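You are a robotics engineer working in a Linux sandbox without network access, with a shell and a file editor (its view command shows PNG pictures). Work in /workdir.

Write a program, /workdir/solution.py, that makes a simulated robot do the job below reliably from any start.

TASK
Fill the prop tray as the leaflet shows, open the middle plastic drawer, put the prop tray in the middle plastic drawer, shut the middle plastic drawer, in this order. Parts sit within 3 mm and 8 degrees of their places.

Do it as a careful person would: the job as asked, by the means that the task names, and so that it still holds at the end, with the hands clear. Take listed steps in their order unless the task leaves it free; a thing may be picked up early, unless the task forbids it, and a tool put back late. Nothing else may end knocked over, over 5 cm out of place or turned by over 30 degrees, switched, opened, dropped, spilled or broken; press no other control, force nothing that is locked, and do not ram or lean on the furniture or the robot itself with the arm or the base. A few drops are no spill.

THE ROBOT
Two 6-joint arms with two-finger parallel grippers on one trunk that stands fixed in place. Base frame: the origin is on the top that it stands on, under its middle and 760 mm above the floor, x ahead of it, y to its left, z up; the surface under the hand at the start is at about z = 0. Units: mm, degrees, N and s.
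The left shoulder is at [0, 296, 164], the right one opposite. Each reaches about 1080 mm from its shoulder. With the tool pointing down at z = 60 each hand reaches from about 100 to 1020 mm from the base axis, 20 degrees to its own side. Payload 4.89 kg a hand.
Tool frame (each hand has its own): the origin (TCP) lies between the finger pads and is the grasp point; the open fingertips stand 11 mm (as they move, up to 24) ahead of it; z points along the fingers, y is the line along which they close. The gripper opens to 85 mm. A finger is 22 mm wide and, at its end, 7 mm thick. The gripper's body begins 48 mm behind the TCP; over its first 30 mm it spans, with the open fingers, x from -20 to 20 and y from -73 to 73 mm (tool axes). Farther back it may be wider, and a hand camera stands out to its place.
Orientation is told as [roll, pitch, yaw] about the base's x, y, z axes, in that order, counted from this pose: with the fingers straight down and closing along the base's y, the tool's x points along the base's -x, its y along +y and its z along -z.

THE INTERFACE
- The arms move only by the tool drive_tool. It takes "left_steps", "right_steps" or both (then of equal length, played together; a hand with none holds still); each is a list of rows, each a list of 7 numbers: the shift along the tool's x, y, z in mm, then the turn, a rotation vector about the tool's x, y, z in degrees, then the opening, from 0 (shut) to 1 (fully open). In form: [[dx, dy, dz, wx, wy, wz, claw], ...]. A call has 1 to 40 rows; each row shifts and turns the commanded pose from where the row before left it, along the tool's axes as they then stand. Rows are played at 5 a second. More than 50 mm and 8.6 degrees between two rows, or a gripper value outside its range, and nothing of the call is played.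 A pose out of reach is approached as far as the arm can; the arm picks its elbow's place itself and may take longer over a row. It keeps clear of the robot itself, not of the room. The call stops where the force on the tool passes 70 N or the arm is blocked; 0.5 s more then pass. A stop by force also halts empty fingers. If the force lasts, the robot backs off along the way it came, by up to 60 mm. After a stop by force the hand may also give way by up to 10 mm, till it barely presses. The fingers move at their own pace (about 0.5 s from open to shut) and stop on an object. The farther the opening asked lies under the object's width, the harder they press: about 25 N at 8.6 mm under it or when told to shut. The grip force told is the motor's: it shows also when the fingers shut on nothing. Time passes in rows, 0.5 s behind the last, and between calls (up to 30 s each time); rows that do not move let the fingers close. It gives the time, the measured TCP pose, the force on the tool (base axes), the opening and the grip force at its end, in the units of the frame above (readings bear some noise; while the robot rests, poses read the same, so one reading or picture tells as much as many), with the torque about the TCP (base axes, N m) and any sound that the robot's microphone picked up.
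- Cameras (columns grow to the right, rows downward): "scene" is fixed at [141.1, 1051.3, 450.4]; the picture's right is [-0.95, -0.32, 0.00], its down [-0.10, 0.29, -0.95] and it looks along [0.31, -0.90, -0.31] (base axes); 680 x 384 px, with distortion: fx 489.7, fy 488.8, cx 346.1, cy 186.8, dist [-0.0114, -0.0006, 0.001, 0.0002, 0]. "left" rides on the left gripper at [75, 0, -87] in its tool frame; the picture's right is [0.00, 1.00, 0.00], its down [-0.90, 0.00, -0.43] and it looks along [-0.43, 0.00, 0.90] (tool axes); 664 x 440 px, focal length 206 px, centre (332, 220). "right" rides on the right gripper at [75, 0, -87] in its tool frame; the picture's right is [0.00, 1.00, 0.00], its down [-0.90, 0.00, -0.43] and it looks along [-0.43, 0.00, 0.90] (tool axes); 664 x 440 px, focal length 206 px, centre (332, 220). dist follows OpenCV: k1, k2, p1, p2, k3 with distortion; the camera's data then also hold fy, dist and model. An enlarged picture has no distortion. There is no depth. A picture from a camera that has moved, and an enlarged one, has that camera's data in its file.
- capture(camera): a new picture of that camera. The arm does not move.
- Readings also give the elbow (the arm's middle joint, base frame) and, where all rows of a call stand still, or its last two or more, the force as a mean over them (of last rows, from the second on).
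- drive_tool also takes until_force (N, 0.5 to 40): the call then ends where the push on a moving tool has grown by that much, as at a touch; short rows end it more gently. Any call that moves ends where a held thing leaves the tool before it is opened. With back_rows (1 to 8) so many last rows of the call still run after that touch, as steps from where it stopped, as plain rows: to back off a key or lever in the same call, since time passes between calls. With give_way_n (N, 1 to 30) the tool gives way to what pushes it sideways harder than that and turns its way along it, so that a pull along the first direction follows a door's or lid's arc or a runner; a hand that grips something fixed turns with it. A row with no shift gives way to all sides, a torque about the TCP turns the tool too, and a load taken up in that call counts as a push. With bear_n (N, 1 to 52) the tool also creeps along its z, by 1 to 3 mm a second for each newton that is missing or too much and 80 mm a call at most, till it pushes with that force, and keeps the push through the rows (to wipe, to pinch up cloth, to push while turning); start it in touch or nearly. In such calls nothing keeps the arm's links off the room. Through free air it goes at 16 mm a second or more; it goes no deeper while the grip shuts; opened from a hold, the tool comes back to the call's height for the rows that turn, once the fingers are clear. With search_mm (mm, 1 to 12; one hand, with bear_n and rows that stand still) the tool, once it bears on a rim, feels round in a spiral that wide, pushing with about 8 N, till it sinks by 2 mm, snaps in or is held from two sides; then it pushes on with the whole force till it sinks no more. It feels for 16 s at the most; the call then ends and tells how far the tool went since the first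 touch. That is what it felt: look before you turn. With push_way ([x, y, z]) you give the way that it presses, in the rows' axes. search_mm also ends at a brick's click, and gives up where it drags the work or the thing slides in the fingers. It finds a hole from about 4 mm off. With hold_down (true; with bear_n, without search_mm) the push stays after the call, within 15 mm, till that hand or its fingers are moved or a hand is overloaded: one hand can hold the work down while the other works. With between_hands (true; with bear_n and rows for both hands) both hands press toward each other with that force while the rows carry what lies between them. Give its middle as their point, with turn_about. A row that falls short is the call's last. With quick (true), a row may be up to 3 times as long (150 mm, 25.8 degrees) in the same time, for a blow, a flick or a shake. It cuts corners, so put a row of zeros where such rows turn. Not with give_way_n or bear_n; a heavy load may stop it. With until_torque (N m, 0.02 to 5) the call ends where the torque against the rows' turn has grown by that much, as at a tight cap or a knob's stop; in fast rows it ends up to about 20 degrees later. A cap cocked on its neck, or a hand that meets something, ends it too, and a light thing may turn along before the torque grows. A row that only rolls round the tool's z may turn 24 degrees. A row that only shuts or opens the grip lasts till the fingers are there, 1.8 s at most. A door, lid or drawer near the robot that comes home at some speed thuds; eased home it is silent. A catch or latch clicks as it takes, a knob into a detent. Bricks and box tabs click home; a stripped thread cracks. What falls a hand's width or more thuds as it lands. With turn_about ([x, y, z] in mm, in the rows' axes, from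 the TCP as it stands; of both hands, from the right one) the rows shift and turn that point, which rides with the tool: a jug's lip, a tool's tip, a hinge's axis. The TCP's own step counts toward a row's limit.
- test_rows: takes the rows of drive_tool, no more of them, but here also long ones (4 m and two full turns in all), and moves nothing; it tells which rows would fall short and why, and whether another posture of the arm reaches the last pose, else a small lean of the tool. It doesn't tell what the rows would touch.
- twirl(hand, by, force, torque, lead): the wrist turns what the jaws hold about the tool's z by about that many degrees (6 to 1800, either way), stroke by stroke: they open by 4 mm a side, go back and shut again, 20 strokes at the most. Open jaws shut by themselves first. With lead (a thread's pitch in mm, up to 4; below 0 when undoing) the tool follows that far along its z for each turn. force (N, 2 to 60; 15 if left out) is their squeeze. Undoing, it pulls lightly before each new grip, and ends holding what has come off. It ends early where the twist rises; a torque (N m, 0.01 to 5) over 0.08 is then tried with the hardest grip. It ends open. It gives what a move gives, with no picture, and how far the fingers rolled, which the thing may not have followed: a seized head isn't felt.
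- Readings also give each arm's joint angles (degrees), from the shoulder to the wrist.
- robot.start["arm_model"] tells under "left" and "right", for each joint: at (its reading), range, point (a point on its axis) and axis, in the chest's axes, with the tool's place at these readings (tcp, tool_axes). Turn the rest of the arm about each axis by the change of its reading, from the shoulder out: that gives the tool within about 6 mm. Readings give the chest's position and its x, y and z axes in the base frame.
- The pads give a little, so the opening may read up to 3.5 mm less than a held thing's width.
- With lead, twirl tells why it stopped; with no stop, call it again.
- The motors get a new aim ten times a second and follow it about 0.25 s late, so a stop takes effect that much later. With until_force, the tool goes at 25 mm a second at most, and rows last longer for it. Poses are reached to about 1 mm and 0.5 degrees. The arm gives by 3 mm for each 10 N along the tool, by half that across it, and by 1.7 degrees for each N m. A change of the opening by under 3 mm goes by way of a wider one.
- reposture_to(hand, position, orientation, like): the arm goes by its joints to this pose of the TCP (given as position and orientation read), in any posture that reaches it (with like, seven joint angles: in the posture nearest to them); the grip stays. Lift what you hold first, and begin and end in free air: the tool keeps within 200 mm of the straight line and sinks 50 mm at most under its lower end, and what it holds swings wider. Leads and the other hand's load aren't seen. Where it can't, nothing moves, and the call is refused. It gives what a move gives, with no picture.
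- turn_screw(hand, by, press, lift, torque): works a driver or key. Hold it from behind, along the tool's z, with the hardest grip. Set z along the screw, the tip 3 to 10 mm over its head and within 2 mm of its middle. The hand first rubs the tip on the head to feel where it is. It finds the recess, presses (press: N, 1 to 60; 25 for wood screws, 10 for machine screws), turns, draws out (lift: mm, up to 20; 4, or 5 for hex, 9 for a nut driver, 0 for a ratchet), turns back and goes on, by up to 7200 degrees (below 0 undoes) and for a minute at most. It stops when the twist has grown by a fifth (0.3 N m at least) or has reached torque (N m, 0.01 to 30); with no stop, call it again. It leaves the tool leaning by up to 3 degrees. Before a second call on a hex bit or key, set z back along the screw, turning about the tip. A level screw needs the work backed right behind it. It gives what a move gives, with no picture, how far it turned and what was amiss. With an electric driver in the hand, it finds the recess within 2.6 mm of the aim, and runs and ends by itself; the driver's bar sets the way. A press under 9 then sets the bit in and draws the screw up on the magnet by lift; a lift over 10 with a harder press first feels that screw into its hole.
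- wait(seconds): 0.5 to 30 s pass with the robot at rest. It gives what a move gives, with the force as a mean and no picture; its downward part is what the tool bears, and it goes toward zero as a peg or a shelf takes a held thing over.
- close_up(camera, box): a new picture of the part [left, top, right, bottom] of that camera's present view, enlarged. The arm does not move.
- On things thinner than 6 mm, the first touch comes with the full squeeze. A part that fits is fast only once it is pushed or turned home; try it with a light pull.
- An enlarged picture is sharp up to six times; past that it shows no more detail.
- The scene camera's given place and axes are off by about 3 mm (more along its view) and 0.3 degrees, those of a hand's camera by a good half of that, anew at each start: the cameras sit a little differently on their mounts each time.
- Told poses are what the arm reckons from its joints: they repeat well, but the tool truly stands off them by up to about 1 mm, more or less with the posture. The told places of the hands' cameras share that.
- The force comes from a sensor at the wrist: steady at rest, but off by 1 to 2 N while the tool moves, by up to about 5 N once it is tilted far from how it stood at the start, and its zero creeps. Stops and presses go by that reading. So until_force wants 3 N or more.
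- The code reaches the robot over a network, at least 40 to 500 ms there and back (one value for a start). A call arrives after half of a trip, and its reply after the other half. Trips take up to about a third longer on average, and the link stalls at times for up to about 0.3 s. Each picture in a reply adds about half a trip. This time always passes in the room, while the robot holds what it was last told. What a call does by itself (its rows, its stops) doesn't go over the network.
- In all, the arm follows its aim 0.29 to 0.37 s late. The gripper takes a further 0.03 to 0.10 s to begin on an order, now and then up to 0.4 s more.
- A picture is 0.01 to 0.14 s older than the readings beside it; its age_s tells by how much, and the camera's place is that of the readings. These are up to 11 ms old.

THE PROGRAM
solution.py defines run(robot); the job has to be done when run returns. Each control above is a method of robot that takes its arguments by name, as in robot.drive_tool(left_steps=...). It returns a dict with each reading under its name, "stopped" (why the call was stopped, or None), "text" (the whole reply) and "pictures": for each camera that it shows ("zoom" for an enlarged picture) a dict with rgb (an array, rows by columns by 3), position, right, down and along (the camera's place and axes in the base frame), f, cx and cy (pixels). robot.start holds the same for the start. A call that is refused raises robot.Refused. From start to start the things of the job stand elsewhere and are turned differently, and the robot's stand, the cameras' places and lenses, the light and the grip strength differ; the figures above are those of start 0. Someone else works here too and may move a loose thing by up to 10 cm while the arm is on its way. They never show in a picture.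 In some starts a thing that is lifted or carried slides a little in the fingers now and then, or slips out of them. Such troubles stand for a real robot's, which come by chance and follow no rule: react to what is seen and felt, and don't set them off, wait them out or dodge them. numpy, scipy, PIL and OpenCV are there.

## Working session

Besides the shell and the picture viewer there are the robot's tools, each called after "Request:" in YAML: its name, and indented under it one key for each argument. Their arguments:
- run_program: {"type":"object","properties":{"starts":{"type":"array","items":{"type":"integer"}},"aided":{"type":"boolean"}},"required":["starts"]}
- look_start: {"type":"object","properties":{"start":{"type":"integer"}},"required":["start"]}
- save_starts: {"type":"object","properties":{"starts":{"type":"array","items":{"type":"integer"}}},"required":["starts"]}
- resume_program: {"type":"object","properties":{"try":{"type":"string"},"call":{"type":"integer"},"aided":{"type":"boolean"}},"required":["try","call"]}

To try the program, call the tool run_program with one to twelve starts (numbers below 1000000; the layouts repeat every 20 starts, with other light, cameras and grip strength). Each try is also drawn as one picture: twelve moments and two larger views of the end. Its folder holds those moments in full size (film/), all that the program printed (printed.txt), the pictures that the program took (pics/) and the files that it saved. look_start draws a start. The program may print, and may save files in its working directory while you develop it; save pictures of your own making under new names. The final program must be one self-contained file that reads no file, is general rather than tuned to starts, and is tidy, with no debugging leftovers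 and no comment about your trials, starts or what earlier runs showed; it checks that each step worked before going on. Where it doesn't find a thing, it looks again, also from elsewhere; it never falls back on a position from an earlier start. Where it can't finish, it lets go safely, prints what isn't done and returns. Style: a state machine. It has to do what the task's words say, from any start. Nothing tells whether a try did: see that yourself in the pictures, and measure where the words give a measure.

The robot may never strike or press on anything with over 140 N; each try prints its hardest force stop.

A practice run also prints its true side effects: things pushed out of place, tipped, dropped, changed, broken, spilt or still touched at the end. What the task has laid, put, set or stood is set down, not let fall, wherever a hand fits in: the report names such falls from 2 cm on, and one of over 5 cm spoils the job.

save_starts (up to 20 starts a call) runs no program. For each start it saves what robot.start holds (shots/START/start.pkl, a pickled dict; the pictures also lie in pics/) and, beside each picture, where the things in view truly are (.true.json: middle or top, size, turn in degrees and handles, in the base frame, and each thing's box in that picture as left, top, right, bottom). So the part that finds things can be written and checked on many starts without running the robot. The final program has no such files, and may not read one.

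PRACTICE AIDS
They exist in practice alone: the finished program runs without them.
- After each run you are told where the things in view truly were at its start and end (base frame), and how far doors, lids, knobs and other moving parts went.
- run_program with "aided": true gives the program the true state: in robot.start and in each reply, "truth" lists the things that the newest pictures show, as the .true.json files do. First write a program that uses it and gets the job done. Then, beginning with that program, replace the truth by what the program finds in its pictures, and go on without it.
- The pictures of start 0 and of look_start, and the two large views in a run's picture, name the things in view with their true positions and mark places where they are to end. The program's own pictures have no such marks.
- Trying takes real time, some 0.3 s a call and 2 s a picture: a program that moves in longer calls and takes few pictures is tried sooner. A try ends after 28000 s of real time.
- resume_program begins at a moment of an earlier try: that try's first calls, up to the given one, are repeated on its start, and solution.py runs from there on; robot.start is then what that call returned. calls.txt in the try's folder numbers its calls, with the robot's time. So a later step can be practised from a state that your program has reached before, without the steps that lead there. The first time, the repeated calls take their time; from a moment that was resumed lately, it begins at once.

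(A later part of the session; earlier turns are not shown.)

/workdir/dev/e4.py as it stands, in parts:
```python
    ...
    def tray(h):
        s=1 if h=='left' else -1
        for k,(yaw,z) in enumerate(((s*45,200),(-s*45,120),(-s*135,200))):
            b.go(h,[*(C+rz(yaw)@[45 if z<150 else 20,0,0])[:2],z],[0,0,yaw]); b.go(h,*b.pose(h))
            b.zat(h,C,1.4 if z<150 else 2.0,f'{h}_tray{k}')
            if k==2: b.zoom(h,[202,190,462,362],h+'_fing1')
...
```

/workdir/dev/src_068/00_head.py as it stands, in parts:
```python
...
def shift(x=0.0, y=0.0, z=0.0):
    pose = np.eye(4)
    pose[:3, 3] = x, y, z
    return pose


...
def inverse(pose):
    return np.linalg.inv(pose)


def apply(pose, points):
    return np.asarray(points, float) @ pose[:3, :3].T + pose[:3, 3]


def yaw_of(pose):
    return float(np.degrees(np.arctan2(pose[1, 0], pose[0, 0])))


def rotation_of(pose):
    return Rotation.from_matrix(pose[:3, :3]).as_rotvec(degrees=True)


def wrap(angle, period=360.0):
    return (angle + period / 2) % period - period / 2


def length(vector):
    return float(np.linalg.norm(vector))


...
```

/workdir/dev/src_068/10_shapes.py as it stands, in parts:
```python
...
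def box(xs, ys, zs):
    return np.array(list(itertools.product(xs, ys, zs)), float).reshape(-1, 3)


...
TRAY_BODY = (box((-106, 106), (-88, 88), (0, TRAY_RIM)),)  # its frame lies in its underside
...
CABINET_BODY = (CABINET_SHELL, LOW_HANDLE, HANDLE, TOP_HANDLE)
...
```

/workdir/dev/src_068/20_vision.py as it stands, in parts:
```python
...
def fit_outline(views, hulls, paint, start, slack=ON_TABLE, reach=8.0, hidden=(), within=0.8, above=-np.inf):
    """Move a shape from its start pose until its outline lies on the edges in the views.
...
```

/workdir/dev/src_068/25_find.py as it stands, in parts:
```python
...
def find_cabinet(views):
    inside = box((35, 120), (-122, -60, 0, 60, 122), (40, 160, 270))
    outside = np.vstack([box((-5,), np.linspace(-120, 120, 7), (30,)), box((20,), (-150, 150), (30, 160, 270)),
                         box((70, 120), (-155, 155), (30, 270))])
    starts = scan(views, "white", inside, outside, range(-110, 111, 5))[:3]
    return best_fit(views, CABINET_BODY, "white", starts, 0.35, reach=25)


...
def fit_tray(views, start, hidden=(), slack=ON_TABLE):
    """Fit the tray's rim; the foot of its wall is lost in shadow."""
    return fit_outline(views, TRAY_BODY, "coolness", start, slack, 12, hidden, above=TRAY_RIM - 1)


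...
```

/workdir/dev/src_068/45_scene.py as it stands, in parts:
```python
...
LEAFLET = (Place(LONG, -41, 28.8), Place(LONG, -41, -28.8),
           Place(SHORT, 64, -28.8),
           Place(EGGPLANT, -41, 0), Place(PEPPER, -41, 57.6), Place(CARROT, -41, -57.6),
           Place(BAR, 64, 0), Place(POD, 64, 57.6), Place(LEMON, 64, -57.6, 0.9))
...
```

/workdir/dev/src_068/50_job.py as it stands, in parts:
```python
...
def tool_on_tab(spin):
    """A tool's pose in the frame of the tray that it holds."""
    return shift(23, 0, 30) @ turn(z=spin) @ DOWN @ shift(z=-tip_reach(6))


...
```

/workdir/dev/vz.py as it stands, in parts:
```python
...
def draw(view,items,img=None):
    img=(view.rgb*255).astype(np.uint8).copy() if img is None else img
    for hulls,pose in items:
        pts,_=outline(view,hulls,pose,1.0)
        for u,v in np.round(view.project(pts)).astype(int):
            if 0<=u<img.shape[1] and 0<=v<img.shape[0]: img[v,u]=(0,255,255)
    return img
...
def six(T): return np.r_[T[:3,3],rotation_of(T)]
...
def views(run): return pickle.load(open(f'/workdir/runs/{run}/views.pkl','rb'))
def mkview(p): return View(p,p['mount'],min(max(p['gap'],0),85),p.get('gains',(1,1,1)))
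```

```bash
cd /workdir && cat src/10_shapes.py | sed -n 70,120p; cat > dev/t79.py <<'EOF'
exec(open('/workdir/dev/vz.py').read())
from PIL import Image
def tall(tray): return [apply(tray@pl.pose,1.1*pl.kind.points) for pl in LEAFLET if pl.kind.size[2]>35]
ims=[]
for f in sorted(_g.glob('runs/*/views.pkl')):
    run=f.split('/')[1]
    if int(run[:3])<36: continue
    for n,p in views(run).items():
        if not p['who'].endswith('carry_tray'): continue
        t=[t for t in p['truth'] or [] if t['name']=='prop tray']
        if not t: continue
        v=mkview(p); t=t[0]
        c=min((v.tool@inverse(tool_on_tab(s)) for s in (90,-90)),key=lambda c:abs(wrap(yaw_of(c)-t['yaw'])))
        fits=[fit_tray([v],c@shift(z=-d),tall(c@shift(z=-d)),(0.5,3,8,3,0,0.5)) for d in (0,8,16,24)]
        b=max(fits,key=lambda f:f.support); err=apply(b.pose,(0,0,28))-t['centre']; slid=t['centre'][2]-28-c[2,3]
        if abs(slid)>3 or length(err)>3 or b.support<.8: print(run,n,'slid %.0f tilt'%slid,t['tilt'],'err',err,[round(f.support,2) for f in fits],round(b.seen,2),rotation_of(inverse(c)@b.pose)[0].round(1))
        if run=='068_start4154': ims.append(draw(v,[(TRAY_BODY,b.pose)],(np.clip(v.rgb,0,1)*255).astype('u1')))
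V=views('068_start4154'); vs=[mkview(V[k]) for k in (328,330,332,334,338,340,342,344)]; v=mkview(V[409])
for part in (vs,vs+[v],[v],[vs[i] for i in (0,1,4,5)]+[v]):
    c=find_cabinet(part); print(None if c is None else six(inverse(V[409]['cabinet'])@c))
    if c is not None:
        f=fit_outline([v],CABINET_BODY,'white',c,reach=25,hidden=[apply(c,box((-205,20),(-122,122),(184,)))]); print('  ',six(inverse(V[409]['cabinet'])@f.pose),f.support)
ims.append(draw(v,[(CABINET_BODY,f.pose)],(np.clip(v.rgb,0,1)*255).astype('u1')))
Image.fromarray(np.hstack(ims)).save('v/a.png')
EOF
python3 dev/t79.py
```

```text
    180, 0, -5, 51)
BAR = Kind("wooden bar", (62, 32, 15), "blue", (
    np.vstack([block(61.8, 31.8, 10), block(60.3, 30.3, 13.4), block(57, 27, 15)]),), 180, 0, 2.5, 32)
POD = Kind("coffee pod", (46, 46, 44), "lid", (upright((22, 22.6)),), 1, 0, 0, 45)
DIVIDERS = (LONG, SHORT)
BULKY = (PEPPER, CARROT, POD, LEMON)  # they stand high enough out of their cells to be taken out again
TOPPLED = {kind: Kind(kind.name, (kind.size[0], 20, 3), "white", (block(kind.size[0], 20, 3),), 180, 0, -1, 20)
           for kind in DIVIDERS}  # dividers that lie on their side
STRIPS = (*DIVIDERS, *TOPPLED.values())
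TOPPLED[BAR] = Kind(BAR.name, (62, 15, 32), "blue", (BAR.points[:, (0, 2, 1)],), 180, 0, 0, 15)
TOPPLED[POD] = Kind(POD.name, (46, 38, 40), "cup", tuple(
    apply(turn(y=83), hull) for hull in (upright((-22, 16.5), (22, 21)), POD.points)), 360, 0, 0, 41)
RIGHTING = {TOPPLED[BAR]: shift(z=1) @ turn(x=35),  # from there it tips onto its face
            TOPPLED[POD]: shift(z=-1) @ turn(y=-83)}

TRAY_FLOOR, TRAY_RIM, RACK_TOP = 4.0, 22.0, 12.0
TRAY_BODY = (box((-106, 106), (-88, 88), (0, TRAY_RIM)),)  # its frame lies in its underside
TAB_BODY = box((19, 27), (-26, 26), (TRAY_RIM, 56))        # the tray is carried by it
TRAY_WALLS = (*(box((x - 1.5, x + 1.5), (-88, 88), (0, TRAY_RIM)) for x in (-104.5, 23, 104.5)),
              *(box((x, 106), (y - 1.5, y + 1.5), (0, TRAY_RIM)) for x, y in ((-106, -86.5), (23, 28.8), (-106, 86.5))))
RACK_BODY = (box((-69, 69), (-63.5, 63.5), (0, RACK_TOP)),)
LEAFLET_SHEET = (np.vstack([box((0,), (-212, 212), (0,)), box((153,), (-212, 212), (259,))]),)
LEAFLET_STAND = np.vstack([*LEAFLET_SHEET, box((190,), (-212, 212), (0,))])
CABINET_SHELL = np.array([  # its frame lies on the table under the handles, and x is the way that drawers shut
    (min(x + back, 329), side * max(y - inset, 0), z)
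    for x, y in ((16.1, 0), (17.5, 62), (21.8, 124.5), (25.5, 133.2), (34, 137), (317, 137), (329, 124.5))
    for z, back, inset in ((28.6, -1.7, 3.2), (281.8, 0, 0), (287.7, 3.2, 3.2)) for side in (-1, 1)])
LOW_HANDLE, HANDLE, TOP_HANDLE = (np.array([
    (21 - (26 - inset) * np.cos(a), (54 - inset) * np.sin(a), top - drop)
    for a in np.radians(range(-90, 91, 10)) for inset, drop in ((0, 10), (3, 0))]) for top in (105, 186, 267))
CABINET_BODY = (CABINET_SHELL, LOW_HANDLE, HANDLE, TOP_HANDLE)
DRAWER_RIM = np.array([(x, side * y, 184) for x, y in ((17.9, 108.4), (21.3, 116.3), (29.2, 119.7), (260, 119.7))
                       for side in (-1, 1)])

FULL_GAP = 85.0


def tip_reach(gap):
    """How far the fingertips stand ahead of the TCP: they swing forward as they close."""
    return np.sqrt(57.5 ** 2 - (gap / 2 - 5.5) ** 2) - 33


def finger_pads(gap):
    """The two pads in the tool's frame: plates with rounded tips."""
    tip, corner = tip_reach(gap), 4.7
    edge = [(10.9, tip - 37.5)] + [(10.9 - corner * (1 - np.cos(a)), tip - corner * (1 - np.sin(a)))
                                   for a in np.radians([0, 22.5, 45, 67.5, 90])]
    pad = np.array([(way * x, y, z) for x, z in edge for way in (-1, 1) for y in (gap / 2, gap / 2 + 6.5)])
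    return pad, pad * (1, -1, 1)


036_start42 268 slid -4 tilt 0 err [ 0.18  0.1  -0.63] [0.98, 0.98, 0.97, 0.75] 0.6 -0.3
039_start47 270 slid -7 tilt 1 err [-0.29 -1.    0.34] [0.86, 0.87, 0.87, 0.49] 0.62 -0.2
039_start52 335 slid -10 tilt 0 err [-0.3  -0.09 -0.69] [0.98, 0.98, 0.98, 0.98] 0.6 -0.1
040_start54 237 slid -11 tilt 0 err [-0.21 -0.8  -1.18] [0.57, 0.86, 0.87, 0.88] 0.65 -0.1
040_start55 261 slid -4 tilt 0 err [-0.15  0.1  -0.06] [0.9, 0.9, 0.9, 0.64] 0.6 -0.1
049_start60 474 slid -5 tilt 0 err [-0.13 -0.63 -0.65] [0.89, 0.9, 0.91, 0.71] 0.65 -0.1
054_start82 329 slid -4 tilt 0 err [-0.77 -0.91  0.05] [0.93, 0.94, 0.93, 0.71] 0.58 -0.1
056_start84 114 slid -8 tilt 0 err [-0.45 -0.72 -0.16] [0.88, 0.89, 0.89, 0.89] 0.67 -0.0
068_start4154 308 slid -19 tilt 1 err [ 0.29 -0.78 -0.54] [0.19, 0.96, 0.96, 0.96] 0.6 -0.1
None
None
None
[-23.5   50.78   0.     0.     0.   -10.21]
   [-23.43  50.63   0.     0.     0.   -10.37] 0.7796610169491526
```

View /workdir/v/a.png

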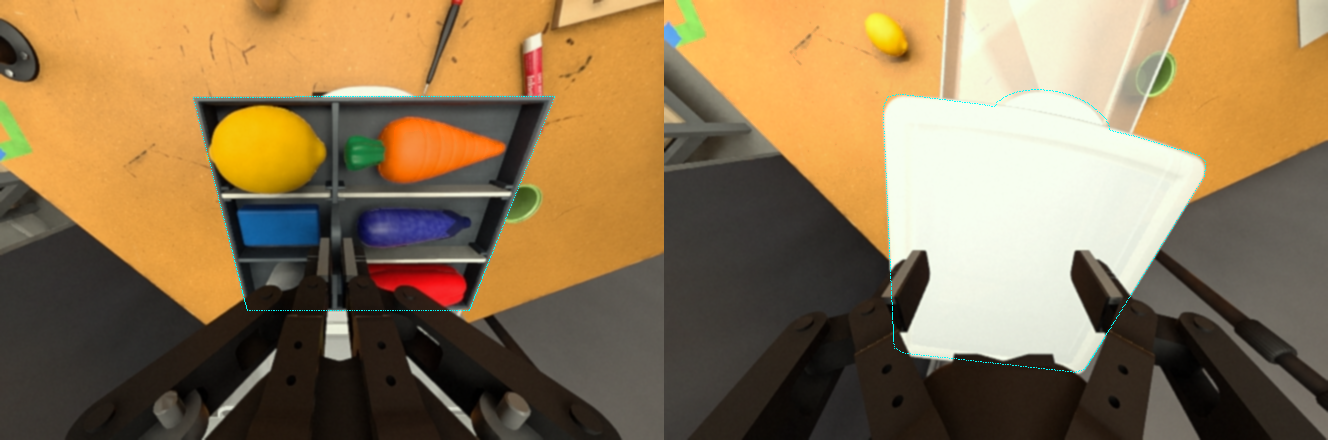

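```bash
cd /workdir && wc -l src/*.py && cat build.sh && cat dev/ed.py
```

```text
    92 src/00_head.py
   120 src/10_shapes.py
   248 src/20_vision.py
   215 src/25_find.py
   199 src/30_arm.py
   110 src/40_rig.py
   111 src/45_scene.py
  1039 src/50_job.py
  2134 total
#!/bin/sh
# ./build.sh dev [experiment.py] | ./build.sh final
cd /workdir
if [ "$1" = final ]; then cat src/*.py | grep -v '^ *print("   ' > solution.py; else cat src/*.py dev/wrap.py $2 > solution.py; fi
python3 -c "exec(open('solution.py').read())" && wc -l solution.py
import glob
def sub(old,new):
    hits=[f for f in sorted(glob.glob('/workdir/src/*.py')) if old in open(f).read()]
    assert len(hits)==1 and open(hits[0]).read().count(old)==1,(hits,old)
    s=open(hits[0]).read(); open(hits[0],'w').write(s.replace(old,new))
def span(a,b,new):
    hits=[f for f in sorted(glob.glob('/workdir/src/*.py')) if a in open(f).read()]
    assert len(hits)==1 and open(hits[0]).read().count(a)==1,(hits,a)
    s=open(hits[0]).read(); i=s.index(a); j=s.index(b,i+1) if b else len(s); open(hits[0],'w').write(s[:i]+new+s[j:])
```

```bash
cd /workdir && sed -n 1,520p src/50_job.py
```

```text
# ---------------------------------------------------------------- the job

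CELL_WIDTH = 54.6                 # between two dividers
CRAMPED = 3.0                     # the least room that a hand needs by the tray
TRAVEL = 205.0                    # how far the drawer is pulled out
PULL_POINT = shift(-2, 0, 185.7)  # in the cabinet's frame, with the drawer shut
PUSH_POINT = shift(-5, 0, 179)    # likewise
TRAY_STOWED = shift(120, 0, 122)  # likewise

REST = {"left": flat(380, 430, 0, 400) @ DOWN, "right": flat(400, -380, 0, 400) @ DOWN}
LOOKOUTS = (((340, 240, 0), (560, 215, 0)),  # rounds of x, y to the hand's own side, and twist
            ((420, 130, -45), (620, 300, 40)),
            ((400, 420, 45), (660, 110, -70)))
PATIENCE = 60  # states that may pass without progress, and again after each of three tries to stow the tray


class State(Enum):
    SURVEY = auto()
    INSPECT = auto()
    PICK = auto()
    PLACE = auto()
    ADJUST = auto()
    ROLL_BACK = auto()
    OPEN = auto()
    STOW = auto()
    SHUT = auto()
    RECOVER = auto()
    SEARCH = auto()
    DRAW_OUT = auto()
    SLIDE_CLEAR = auto()
    HAND_OVER = auto()
    UNLOAD = auto()
    MOVE_TRAY = auto()
    SET_ASIDE = auto()
    WITHDRAW = auto()
    END = auto()


@dataclass
class Grasp:
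    hand: str
    kind: Kind
    thing: np.ndarray     # the thing's pose before it is taken
    tool: np.ndarray      # the tool's pose in the thing's frame
    width: float          # the thing's width between the fingers
    gap: float            # their opening on the way in
    direct: bool = False  # whether the thing can go to its place in this grasp

    @property
    def load(self):
        """The thing as balls in the tool's frame."""
        radius = max(self.kind.size[1:]) / 2
        reach = max(self.kind.size[0] / 2 - radius + 5, 0)
        return moved(inverse(self.tool), balls(box(np.linspace(-reach, reach, 5), (0,), (0,)), radius))


def bounds(kind, pose, margin):
    return apply(pose, block(*(np.array(kind.size) + 2 * margin)))


def amiss(miss, distance, angle):
    return length(miss[:2, 3]) > distance or abs(yaw_of(miss)) > angle


def nearest_turn(kind, pose, like):
    """Of the poses in which a thing looks the same, the one that is turned most like another."""
    return pose @ turn(z=round(yaw_of(inverse(pose) @ like) / kind.period) * kind.period)


def width_across(kind, spin):
    return kind.size[0] if spin % 180 == 90 else kind.width


def tool_on(kind, spin, slide=0.0, pitch=0.0, roll=0.0, higher=0.0):
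    """A tool's pose in the frame of the thing that it holds.  Held higher, the bar is taken by a corner."""
    up, back = (0, higher) if kind is BAR else (higher, 0)
    return (shift(kind.grip_x + slide, 0, up) @ turn(z=spin) @ turn(x=roll) @ turn(y=pitch) @ DOWN
            @ shift(z=-back - kind.grip_z - tip_reach(width_across(kind, spin))))


def tool_on_tab(spin):
    """A tool's pose in the frame of the tray that it holds."""
    return shift(23, 0, 30) @ turn(z=spin) @ DOWN @ shift(z=-tip_reach(6))


def tips_on(kind, tool):
    """The tool at the height at which its shut fingertips lie on top of the thing."""
    return at_height(tool, kind.size[2] / 2 + tip_reach(0))


def holds_on(kind):
    """The ways to hold a thing, the plainest first: pitch, roll, spin, slide along it and extra height."""
    if kind in STRIPS:
        end = kind.size[0] / 2 - 11
        slides = (20, -20, end, -end) if kind is TOPPLED[SHORT] else (0, end / 2, -end / 2, end, -end)
        return itertools.product((0,), (0,), (0, 180), slides, (0, 7.5) if kind in DIVIDERS else (0,))
    pitches = (0, -20, 20, -35, 35, -50, 50)
    if kind in (BAR, TOPPLED[BAR]):
        holds = itertools.product(pitches, range(0, 360, 90), (0, -16, 16, -26, 26), (0, 8))
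        return ((pitch, 0, spin, slide, higher) for pitch, spin, slide, higher in holds
                if not (spin % 180 and slide) and (kind is not BAR or not higher or (spin % 180 and abs(pitch) > 30)))
    if kind is TOPPLED[POD]:  # from the side of its lid, so that it can be stood up
        return ((pitch * (1 - spin // 90), 0, spin, 0, higher)
                for pitch, spin, higher in itertools.product((35, 45, 55, 25), (0, 180), (0, 5, 9)))
    rolls, spins = ((0,), range(0, 360, 30)) if kind is POD else ((0, -15, 15, -30, 30), (0, 180))
    return itertools.product(pitches, rolls, spins, (0,), (0, 6))


def backed_off(pose, height=100.0):
    """The pose on the tool's own axis from which it comes in."""
    return pose @ shift(z=min((height - pose[2, 3]) / min(pose[2, 2], -0.3), 0))


def sloped(slope):
    """The tool pointing along x and so far below level, with its camera on top."""
    return turn(y=slope - 90) @ DOWN @ turn(z=180)


def finger_skin(gap):
    """Points on the outside of the fingers and their links, in the tool's frame."""
    half, tip = gap / 2, tip_reach(gap)
    side = np.vstack([box((-12, 0, 12), (half + 3, half + 9), (tip,)),
                      box((-11, 11), (half + 15,), (tip - 9, tip - 26)),
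                      box((-14, 0, 14), (half + 22, half + 34), (tip - 41,)),
                      box((-12, 12), (half + 40,), (tip - 54,))])
    return np.vstack([side, side * (1, -1, 1)])


class Job:
    """The state machine.  Each state is a method that returns the next state, or raises Trouble."""

    def __init__(self, robot):
        self.rig, self.scene = Rig(robot), Scene()
        self.hand = "right"  # the hand at work
        self.place = None    # the place that is being filled
        self.grasp = None    # how its part is held
        self.lost = {}       # place: the spot near which its part was last seen or felt
        self.stray = None    # the form and pose of such a part, once it is found
        self.missed = []     # tool poses at which taking or laying down a part has failed
        self.nudges = dict.fromkeys(LEAFLET, 0)
        self.visits = dict.fromkeys(State, 0)  # since the last progress
        self.failed = None                     # the state that has failed last
        self.stowed = self.shut = False

    def run(self, state=State.SURVEY):
        steps = {State.SURVEY: self.survey, State.INSPECT: self.inspect, State.PICK: self.pick,
                 State.PLACE: self.put_in_place, State.ADJUST: self.adjust, State.ROLL_BACK: self.roll_back,
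                 State.OPEN: self.open_drawer, State.STOW: self.stow, State.SHUT: self.shut_drawer,
                 State.RECOVER: self.recover, State.SEARCH: self.search, State.DRAW_OUT: self.draw_out,
                 State.SLIDE_CLEAR: self.slide_clear, State.HAND_OVER: self.hand_over,
                 State.UNLOAD: self.unload, State.MOVE_TRAY: self.move_tray, State.SET_ASIDE: self.set_aside,
                 State.WITHDRAW: self.withdraw}
        progress = 0
        while state is not State.END:
            if len(self.scene.filled) + self.stowed > progress:
                progress, self.visits = len(self.scene.filled) + self.stowed, dict.fromkeys(State, 0)
            patience = PATIENCE * (1 + min(self.visits[State.STOW], 3))
            if sum(self.visits.values()) > patience + 10 * (self.grasp is not None or state is State.RECOVER):
                state = State.WITHDRAW
            self.visits[state] += 1
            print("   state", state.name)
            try:
                state = steps[state]()
            except Exception as trouble:  # also a refused call: whatever it is, the hands must get clear
                print(f"{state.name}: {str(trouble).split(';')[0]}")
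                self.failed, state = state, State.END if state is State.WITHDRAW else State.RECOVER
        self.report()

    def report(self):
        filled = self.scene.filled
        undone = [f"the {place.kind.name} is not in its place" for place in LEAFLET
                  if place not in filled or amiss(filled[place], 3, 8)]
        if not self.stowed:
            undone.append("the tray is not in the drawer")
        if self.scene.drawer_out and not self.shut:
            undone.append("the drawer is not shut")
        print("Not done: " + "; ".join(undone) if undone else "The job is done.")

    # ---- moving about

    def room(self, hand, gap=None, load=NO_LOAD, without=(), other_at=None):
        rig, other = self.rig, OTHER[hand]
        pose = rig.pose(other) if other_at is None else other_at
        posture = rig.arms[other].posture(pose)
        other_arm = np.vstack([moved(pose, hand_balls(rig.gap(other))), posture[0] if posture else NO_LOAD])
        solids = [solid for name, solid in self.scene.furniture().items() if name not in without]
        return Room(rig.arms[hand], other_arm, solids, rig.gap(hand) if gap is None else gap, load)

    def free_room(self, hand, gap, **options):
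        """The room that a hand has once the other one rests."""
        return self.room(hand, gap, other_at=REST[OTHER[hand]], **options)

    def can_bring(self, hand, goal, gap=FULL_GAP):
        return self.free_room(hand, gap).route(self.rig.pose(hand), goal) is not None

    def handier(self, thing, tool):
        """Of a tool's pose on a thing and its half turn, the one that the hand at work takes more easily."""
        above, now = shift(z=62) @ thing, self.rig.pose(self.hand)
        return min((tool, tool @ turn(z=180)),
                   key=lambda tool: (not self.can_bring(self.hand, above @ tool, 40), askew(above @ tool, now)))

    def travel(self, hand, goal, load=NO_LOAD):
        floor = 340.0 if self.scene.cabinet is None or self.scene.leaflet is None else CLUTTER_TOP
        path = self.room(hand, load=load).route(self.rig.aim[hand], goal, floor)
        if path is None:
            raise Trouble(f"no way for the {hand} hand")
        self.expect_free(self.rig.follow(hand, path))

    def park(self, hand):
        if apart(self.rig.pose(hand), REST[hand]) > 10:
            self.travel(hand, REST[hand])

    def bring(self, hand, goal, gap=FULL_GAP):
        """Take an empty hand to a pose, with the other one out of its way."""
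        self.park(OTHER[hand])
        self.hand = hand
        if self.rig.opening[hand] != gap:
            self.rig.grip(hand, gap)
        self.travel(hand, goal)

    def turn_wrist(self, hand, flipped):
        """Flip the wrist or flip it back, high over the table and with the tool pointing across the arm."""
        side = SIDE[hand]
        ends = {False: flat(520, 100 * side, 0, 420) @ turn(x=-40 * side) @ DOWN,
                True: flat(580, 60 * side, -55 * side, 480) @ sloped(10)}
        if self.rig.arms[hand].flipped != flipped:
            self.bring(hand, ends[not flipped])
            self.rig.reposture(hand, ends[flipped], flipped)
        if self.rig.arms[hand].flipped != flipped:
            raise Trouble("the wrist has not turned over")

    def bring_camera(self, poses):
        """Bring either hand to the first of these poses that there is room for."""
        for pose, hand in itertools.product(poses, (self.hand, OTHER[self.hand])):
            if self.free_room(hand, FULL_GAP).allows([pose]) and self.can_bring(hand, pose):
                return self.bring(hand, pose)
        raise Trouble("no camera can be brought to look")

    def hover(self, points, twists):
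        """Bring a camera over the first point that there is room for, with the TCP at that height."""
        self.bring_camera([shift(*point) @ turn(z=twist) @ shift(MOUNT[0, 3]) @ DOWN
                           for point in points for twist in twists])

    @staticmethod
    def expect_free(stopped):
        if stopped:
            raise Trouble(stopped)

    def expect_held(self):
        if not self.rig.holds(self.hand):
            raise Trouble(f"the {self.grasp.kind.name} has slipped out")

    def feel_to(self, goal, step=5.0, force=5.0):
        """Move in a straight line where nothing should be in the way."""
        self.expect_free(self.rig.move(self.hand, goal, step, until_force=force))

    def come_down(self, pose, heights):
        """Go down to a pose in stages: each makes up for what the arm lagged behind in the one before."""
        for height in heights:
            self.feel_to(shift(z=height) @ pose)

    def touch_down(self, pose, force=4.0):
        """Lower the fingertips until they press on something.  Returns how far over the pose they meet it."""
        self.rig.move(self.hand, shift(z=2) @ pose, 5, until_force=6)
        self.rig.rest(self.hand, 8, bear_n=force)
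        return (self.rig.pose(self.hand) - pose)[2, 3]

    def set_down(self, pose, wider=3.3):
        """Lower what is held the last bit, until it rests; ease the grip, let go and draw back."""
        rig, hand = self.rig, self.hand
        if rig.move(hand, shift(z=0.3) @ pose, 1.2, until_force=3):
            rig.move(hand, shift(z=0.8) @ rig.aim[hand])
        print("   set", (rig.pose(hand) - pose)[:3, 3])
        if rig.opening[hand] < rig.gap(hand) - 8:
            rig.grip(hand, rig.gap(hand) - 3.5)
        self.let_go(wider)

    def let_go(self, wider):
        rig, hand = self.rig, self.hand
        rig.grip(hand, max(rig.gap(hand) + wider, 12))
        self.grasp = None
        self.expect_free(rig.move(hand, rig.aim[hand] @ shift(z=-50), 7))

    def drag(self, start, end):
        """Slide a flat thing along under the shut fingertips, where they cannot get round it."""
        rig, hand = self.rig, self.hand
        self.bring(hand, start @ shift(z=-60), 0)
        if self.touch_down(start) > 4:
            raise Trouble("something is in the way of the fingertips")
        rig.move(hand, at_height(end, rig.aim[hand][2, 3]), 1 + apart(start, end) / 25, bear_n=5)
        self.expect_free(rig.move(hand, shift(z=6) @ rig.aim[hand], 2))
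        self.expect_free(rig.move(hand, rig.aim[hand] @ shift(z=-55)))

    # ---- looking round

    def survey(self):
        """Look over the whole table; where that has not helped, also from elsewhere."""
        scene, rounds, views = self.scene, self.visits[State.SURVEY], []
        for hand in sorted(HANDS, key=lambda hand: abs(self.rig.pose(hand)[1, 3])):
            self.park(hand)
        for hand, (x, y, twist) in itertools.product(HANDS, LOOKOUTS[0] + LOOKOUTS[1 + rounds % 2] * (rounds > 1)):
            self.bring(hand, flat(x, SIDE[hand] * y, SIDE[hand] * twist, 400) @ DOWN)
            views.append(self.rig.look(hand))
        scene.views = views
        if scene.cabinet is None or scene.leaflet is None:
            scene.cabinet, scene.leaflet = find_cabinet(views), find_leaflet(views)
            if scene.cabinet is None or scene.leaflet is None:
                raise Trouble("the cabinet or the leaflet is not to be seen")
            scene.cabinet = find_cabinet([*views, self.look_down_front()])
        rack, tray = find_rack(views), find_tray(views, scene.tray if scene.filled else None)
        if rack is None or tray is None or scene.cabinet is None:
            raise Trouble("the rack, the tray or the cabinet is not to be seen")
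        scene.rack, scene.tray = rack, tray
        wanted = {place.kind for place in LEAFLET if place not in scene.filled}
        screens = [*scene.screens(), apply(tray, box((-106, 106), (-88, 88), (0, 45)))]
        scene.stock = {kind: find_toys(views, kind, screens) for kind in wanted if kind not in DIVIDERS}
        if wanted.intersection(DIVIDERS):
            self.hover([rack[:3, 3] + 300 * UP], (0, 45, -45))
            found = find_dividers(self.rig.look(self.hand, apply(rack, box((-75, 75), (-70, 70), (0, 35)))), rack)
            scene.stock.update({kind: [pose for other, pose in found if other is kind] for kind in DIVIDERS})
        return State.INSPECT

    def look_down_front(self):
        self.hover(apply(self.scene.cabinet, [(HANDLE[:, 0].min(), 0, 375)]),
                   yaw_of(self.scene.cabinet) + np.array([0, 30, -30, 60, -60, 180]))
        return self.rig.look(self.hand)

    def locate_cabinet(self):
        scene = self.scene
        drawer = apply(scene.cabinet, box((-scene.drawer_out, 20), (-122, 122), (184,)))
        fit = fit_outline([self.look_down_front()], CABINET_BODY, "white", scene.cabinet, reach=25,
                          hidden=[drawer] if scene.drawer_out > 15 else [])
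        print("   cabinet", np.round([*(inverse(scene.cabinet) @ fit.pose)[:2, 3], yaw_of(inverse(scene.cabinet) @ fit.pose), fit.support], 2))
        if fit.support < 0.45:
            raise Trouble("the cabinet is not made out")
        scene.cabinet = fit.pose

    def over_tray(self, twist):
        """The tool's pose from which its camera sees the whole rim."""
        return shift(*self.scene.tray[:3, 3]) @ turn(z=twist) @ shift(45, 0, 160) @ DOWN

    def tall_toys(self, tray):
        return [apply(tray @ place.pose, 1.1 * place.kind.points)
                for place in (*self.scene.filled, self.place) if place.kind.size[2] > 35]

    def locate_tray(self, hidden=()):
        """Look at the tray from over it, and follow it if it has been moved."""
        scene = self.scene
        for _ in range(3):
            view = self.rig.look(self.hand, apply(scene.tray, box((-115, 115), (-97, 97), (0, 30))))
            fit = fit_tray([view], scene.tray, [*hidden, *self.tall_toys(scene.tray), apply(scene.cabinet, TOP_HANDLE)])
            print("   tray", np.round([*(inverse(scene.tray) @ fit.pose)[:2, 3], yaw_of(inverse(scene.tray) @ fit.pose), fit.support, fit.seen], 2))
            if fit.support > 0.55:
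                scene.tray = fit.pose
                return view
            found = None if self.stowed else find_tray([self.rig.look(self.hand)], scene.tray)
            if found is None:
                break
            scene.tray = found
            self.travel(self.hand, self.over_tray(lean_and_twist(self.rig.pose(self.hand))[1]))
        raise Trouble("the tray is not where it was")

    def go_over_tray(self):
        twist = yaw_of(self.scene.cabinet) if self.stowed else lean_and_twist(self.rig.pose(self.hand))[1]
        for hand, extra in itertools.product((self.hand, OTHER[self.hand]), (0, 180, 90, -90)):
            if self.can_bring(hand, self.over_tray(twist + extra)):
                return self.bring(hand, self.over_tray(twist + extra))
        raise Trouble("no camera can be brought over the tray")

    def inspect(self):
        """See how the parts lie in the tray."""
        scene = self.scene
        if not scene.filled and not self.lost:
            return self.go_on()
        self.go_over_tray()
        view = self.locate_tray()
        hidden = [apply(scene.tray, TAB_BODY), apply(scene.cabinet, TOP_HANDLE)]
        for place in sorted(scene.filled, key=LEAFLET.index, reverse=True):
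            target = scene.tray @ place.pose
            if place.kind in DIVIDERS:
                fit = fit_divider([view], place.kind, target, slack=(0.5, 3, 0, 0, 0, 2))
            else:
                fit = fit_part([view], place.kind, target, reach=12, hidden=hidden)
            miss = inverse(target) @ fit.pose
            print("   sits", place.kind.name, np.round([*miss[:2, 3], yaw_of(miss), fit.support], 2))
            astray = (length(miss[:2, 3]) > 2 if place.kind in DIVIDERS else
                      place.kind is LEMON and not self.stowed and is_cocked(view, place.kind, fit, hidden))
            if fit.support > 0.45 and not astray:
                scene.filled[place] = miss
            else:
                del scene.filled[place]
                self.lost[place] = target[:3, 3]
        return self.go_on()

    def next_task(self):
        """The state that is due and its place: what lies amiss in the tray comes first, then the leaflet's order."""
        scene = self.scene
        unfilled = [] if self.stowed else scene.unfilled()
        for place, spot in self.lost.items():
            if place in unfilled and lies_over(scene.tray, spot, 106, 88):
                return State.SEARCH, place
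        for place, miss in scene.filled.items():
            allowed = 2.6 if self.nudges[place] > 2 else 2.3 if scene.drawer_out else 1.8
            if amiss(miss, allowed, 2.5 * allowed) and self.nudges[place] < 8 and place.kind not in DIVIDERS:
                in_reach = not self.stowed or place.y == 0  # in the drawer, open fingers fit the middle row alone
                if place.kind in (EGGPLANT, CARROT, LEMON) and abs(miss[1, 3]) > (7 if in_reach else 1.5):
                    return State.ROLL_BACK, place
                if in_reach:
                    return State.ADJUST, place
        for place in unfilled[:1]:
            if place.kind in DIVIDERS and (toy := scene.in_the_way(place.kind, scene.tray @ place.pose)):
                return State.UNLOAD, toy
            return State.SEARCH if place in self.lost else State.PICK, place
        return State.SHUT if self.stowed else State.STOW if scene.drawer_out > TRAVEL - 10 else State.OPEN, LEAFLET[-1]

    def go_on(self):
        state, self.place = self.next_task()
        return state

    def is_due(self):
        return self.next_task() == (State.PICK, self.place)

    # ---- filling the tray

    def placings(self, room, tool):
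        """The poses in the tray's frame in which a part that is held so can be put in its place."""
        poses = [self.place.pose @ turn(z=extra) for extra in range(0, 360, max(self.place.kind.period, 30))]
        ends = [(pose, self.scene.tray @ pose @ tool) for pose in poses if abs((pose @ tool)[0, 0]) > 0.95]
        return [pose for pose, end in ends if room.allows([end, backed_off(end)], 0)]

    def elbow_room(self, tray):
        """The least room that the better hand has at any empty place, if the tray stands so."""
        places = [(place.kind, tray @ place.pose) for place in self.scene.unfilled()]
        return min(max(self.free_room(hand, kind.width + 6).clearance(pose @ tool_on(kind, spin))
                       for hand in HANDS for spin in (0, 180)) for kind, pose in places)

    def way_to_tray(self, grasp, start):
        """The shortest route over the tray with a part, and its pose in the tray; None if there is none."""
        room = self.free_room(grasp.hand, grasp.width, load=grasp.load)
        for extra in (0, 30, -30):
            ways = [(room.route(start, self.over_tray(lean_and_twist(self.scene.tray @ pose @ grasp.tool)[1] + extra)),
                     pose) for pose in self.placings(room, grasp.tool)]
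            if any(route for route, _ in ways):
                return min((way for way in ways if way[0]), key=lambda way: len(way[0]))
        return None

    def grasps(self, kind, thing):
        """Ways to take a thing, each with its cost."""
        room_for = functools.cache(self.free_room)
        fittings = [solid for solid in self.scene.fittings() if solid.distances(thing[None, :3, 3])[0] > 0]
        taken = apply(thing, 1.1 * kind.body)
        for (pitch, roll, spin, slide, higher), play in itertools.product(holds_on(kind), (20, 10, 6)):
            tool, width = tool_on(kind, spin, slide, pitch, roll, higher), width_across(kind, spin)
            pose, gap = thing @ tool, width + play
            hands = [hand for hand in HANDS if room_for(hand, gap).allows([pose], 5, 0)
                     and room_for(hand, FULL_GAP).allows([backed_off(pose), backed_off(pose, 140)], 5)]
            fingers = np.vstack([hand_balls(gap), hand_balls(width)])
            if not hands or (aside := leeway(fittings, fingers, [pose, pose @ shift(z=-10)])) < 1.5:
                continue
            again = sum(apart(pose, old) < 6 and askew(pose, old) < 12 for old in self.missed)
            crowding = self.scene.crowding(apply(pose, finger_skin(gap)), taken)
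            cost = ((18 + play) * crowding + 150 * again + 20 - play + 15 * max(0, 3 - aside)
                    + abs(pitch) + 2 * abs(roll) + abs(slide) + 5 * higher)
            for hand in hands:
                room = room_for(hand, gap)
                direct = (kind is self.place.kind and pitch == roll == slide == 0
                          and bool(self.placings(room_for(hand, width + 6), tool)))
                yield (cost + 100 * (not direct) + 2 * max(0, 25 - room.clearance(pose)) + 8 * (hand != self.hand)
                       + abs(length(pose[:2, 3] - room.arm.base[:2]) - 480) / 20,
                       Grasp(hand, kind, thing, tool, width, gap, direct))

    def choose_grasp(self, parts):
        """The best way to take any of these parts (form and pose), or None."""
        options = []
        for rank, (kind, thing) in enumerate(parts):
            spare = any(apart(thing, pose) < 30 for pose in self.scene.spares)
            for cost, grasp in self.grasps(kind, thing):
                if grasp.tool[2, 2] > -0.99 and any(option[0] < 100 for option in options):
                    break
                options.append((cost + 15 * rank + 1000 * spare, grasp))
        for cost, grasp in sorted(options, key=lambda option: option[0])[:40]:
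            pose = grasp.thing @ grasp.tool
            if self.can_bring(grasp.hand, backed_off(pose)) and (
                    not grasp.direct or self.way_to_tray(grasp, backed_off(pose, 110))):
                print("   grasp", grasp.kind.name, grasp.hand, round(cost), grasp.direct, grasp.gap, np.round(grasp.thing[:3, 3]), np.round(grasp.tool[:3, 3]))
                return grasp
        return None

    def sight(self, kind, thing):
        """Where the thing under the hand is now, or None."""
        view, screens = self.rig.look(self.hand, bounds(kind, thing, 20)), self.scene.screens()
        near = [] if self.stray or kind in STRIPS else [
            pose for pose in find_toys([view], kind, screens) if apart(pose, thing) < 60]
        if kind in DIVIDERS:
            fit = fit_divider([view], kind, thing, reach=6)
        else:
            fit = fit_part([view], kind, near[0] if near else thing, hidden=screens[:2])
        print("   sight", np.round([*(inverse(thing) @ fit.pose)[:2, 3], yaw_of(inverse(thing) @ fit.pose), fit.support], 2))
        return nearest_turn(kind, fit.pose, thing) if near or fit.support > 0.65 else None

    def pick(self):
        rig, scene = self.rig, self.scene
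        if self.stray and scene.under_cabinet(apply(self.stray[1], self.stray[0].points)):
            return State.DRAW_OUT
        if self.elbow_room(scene.tray) < CRAMPED:
            return State.MOVE_TRAY
        stock = scene.stock.setdefault(self.place.kind, [])
        grasp = self.choose_grasp([self.stray] if self.stray else [(self.place.kind, pose) for pose in stock])
        if grasp is None:
            if self.stray:
                return State.SLIDE_CLEAR
            haunts = [*stock, scene.cabinet, scene.tray, scene.rack]
            self.lost[self.place] = haunts[self.visits[State.SEARCH] % len(haunts)][:3, 3]
            raise Trouble(f"no {self.place.kind.name} is in sight and in reach")
        hand, kind = grasp.hand, grasp.kind
        stock[:] = [pose for pose in stock if apart(pose, grasp.thing) > 10]
        if kind not in STRIPS:
            scene.spares += stock
        self.bring(hand, backed_off(grasp.thing @ grasp.tool))
        thing = self.sight(kind, grasp.thing)
```

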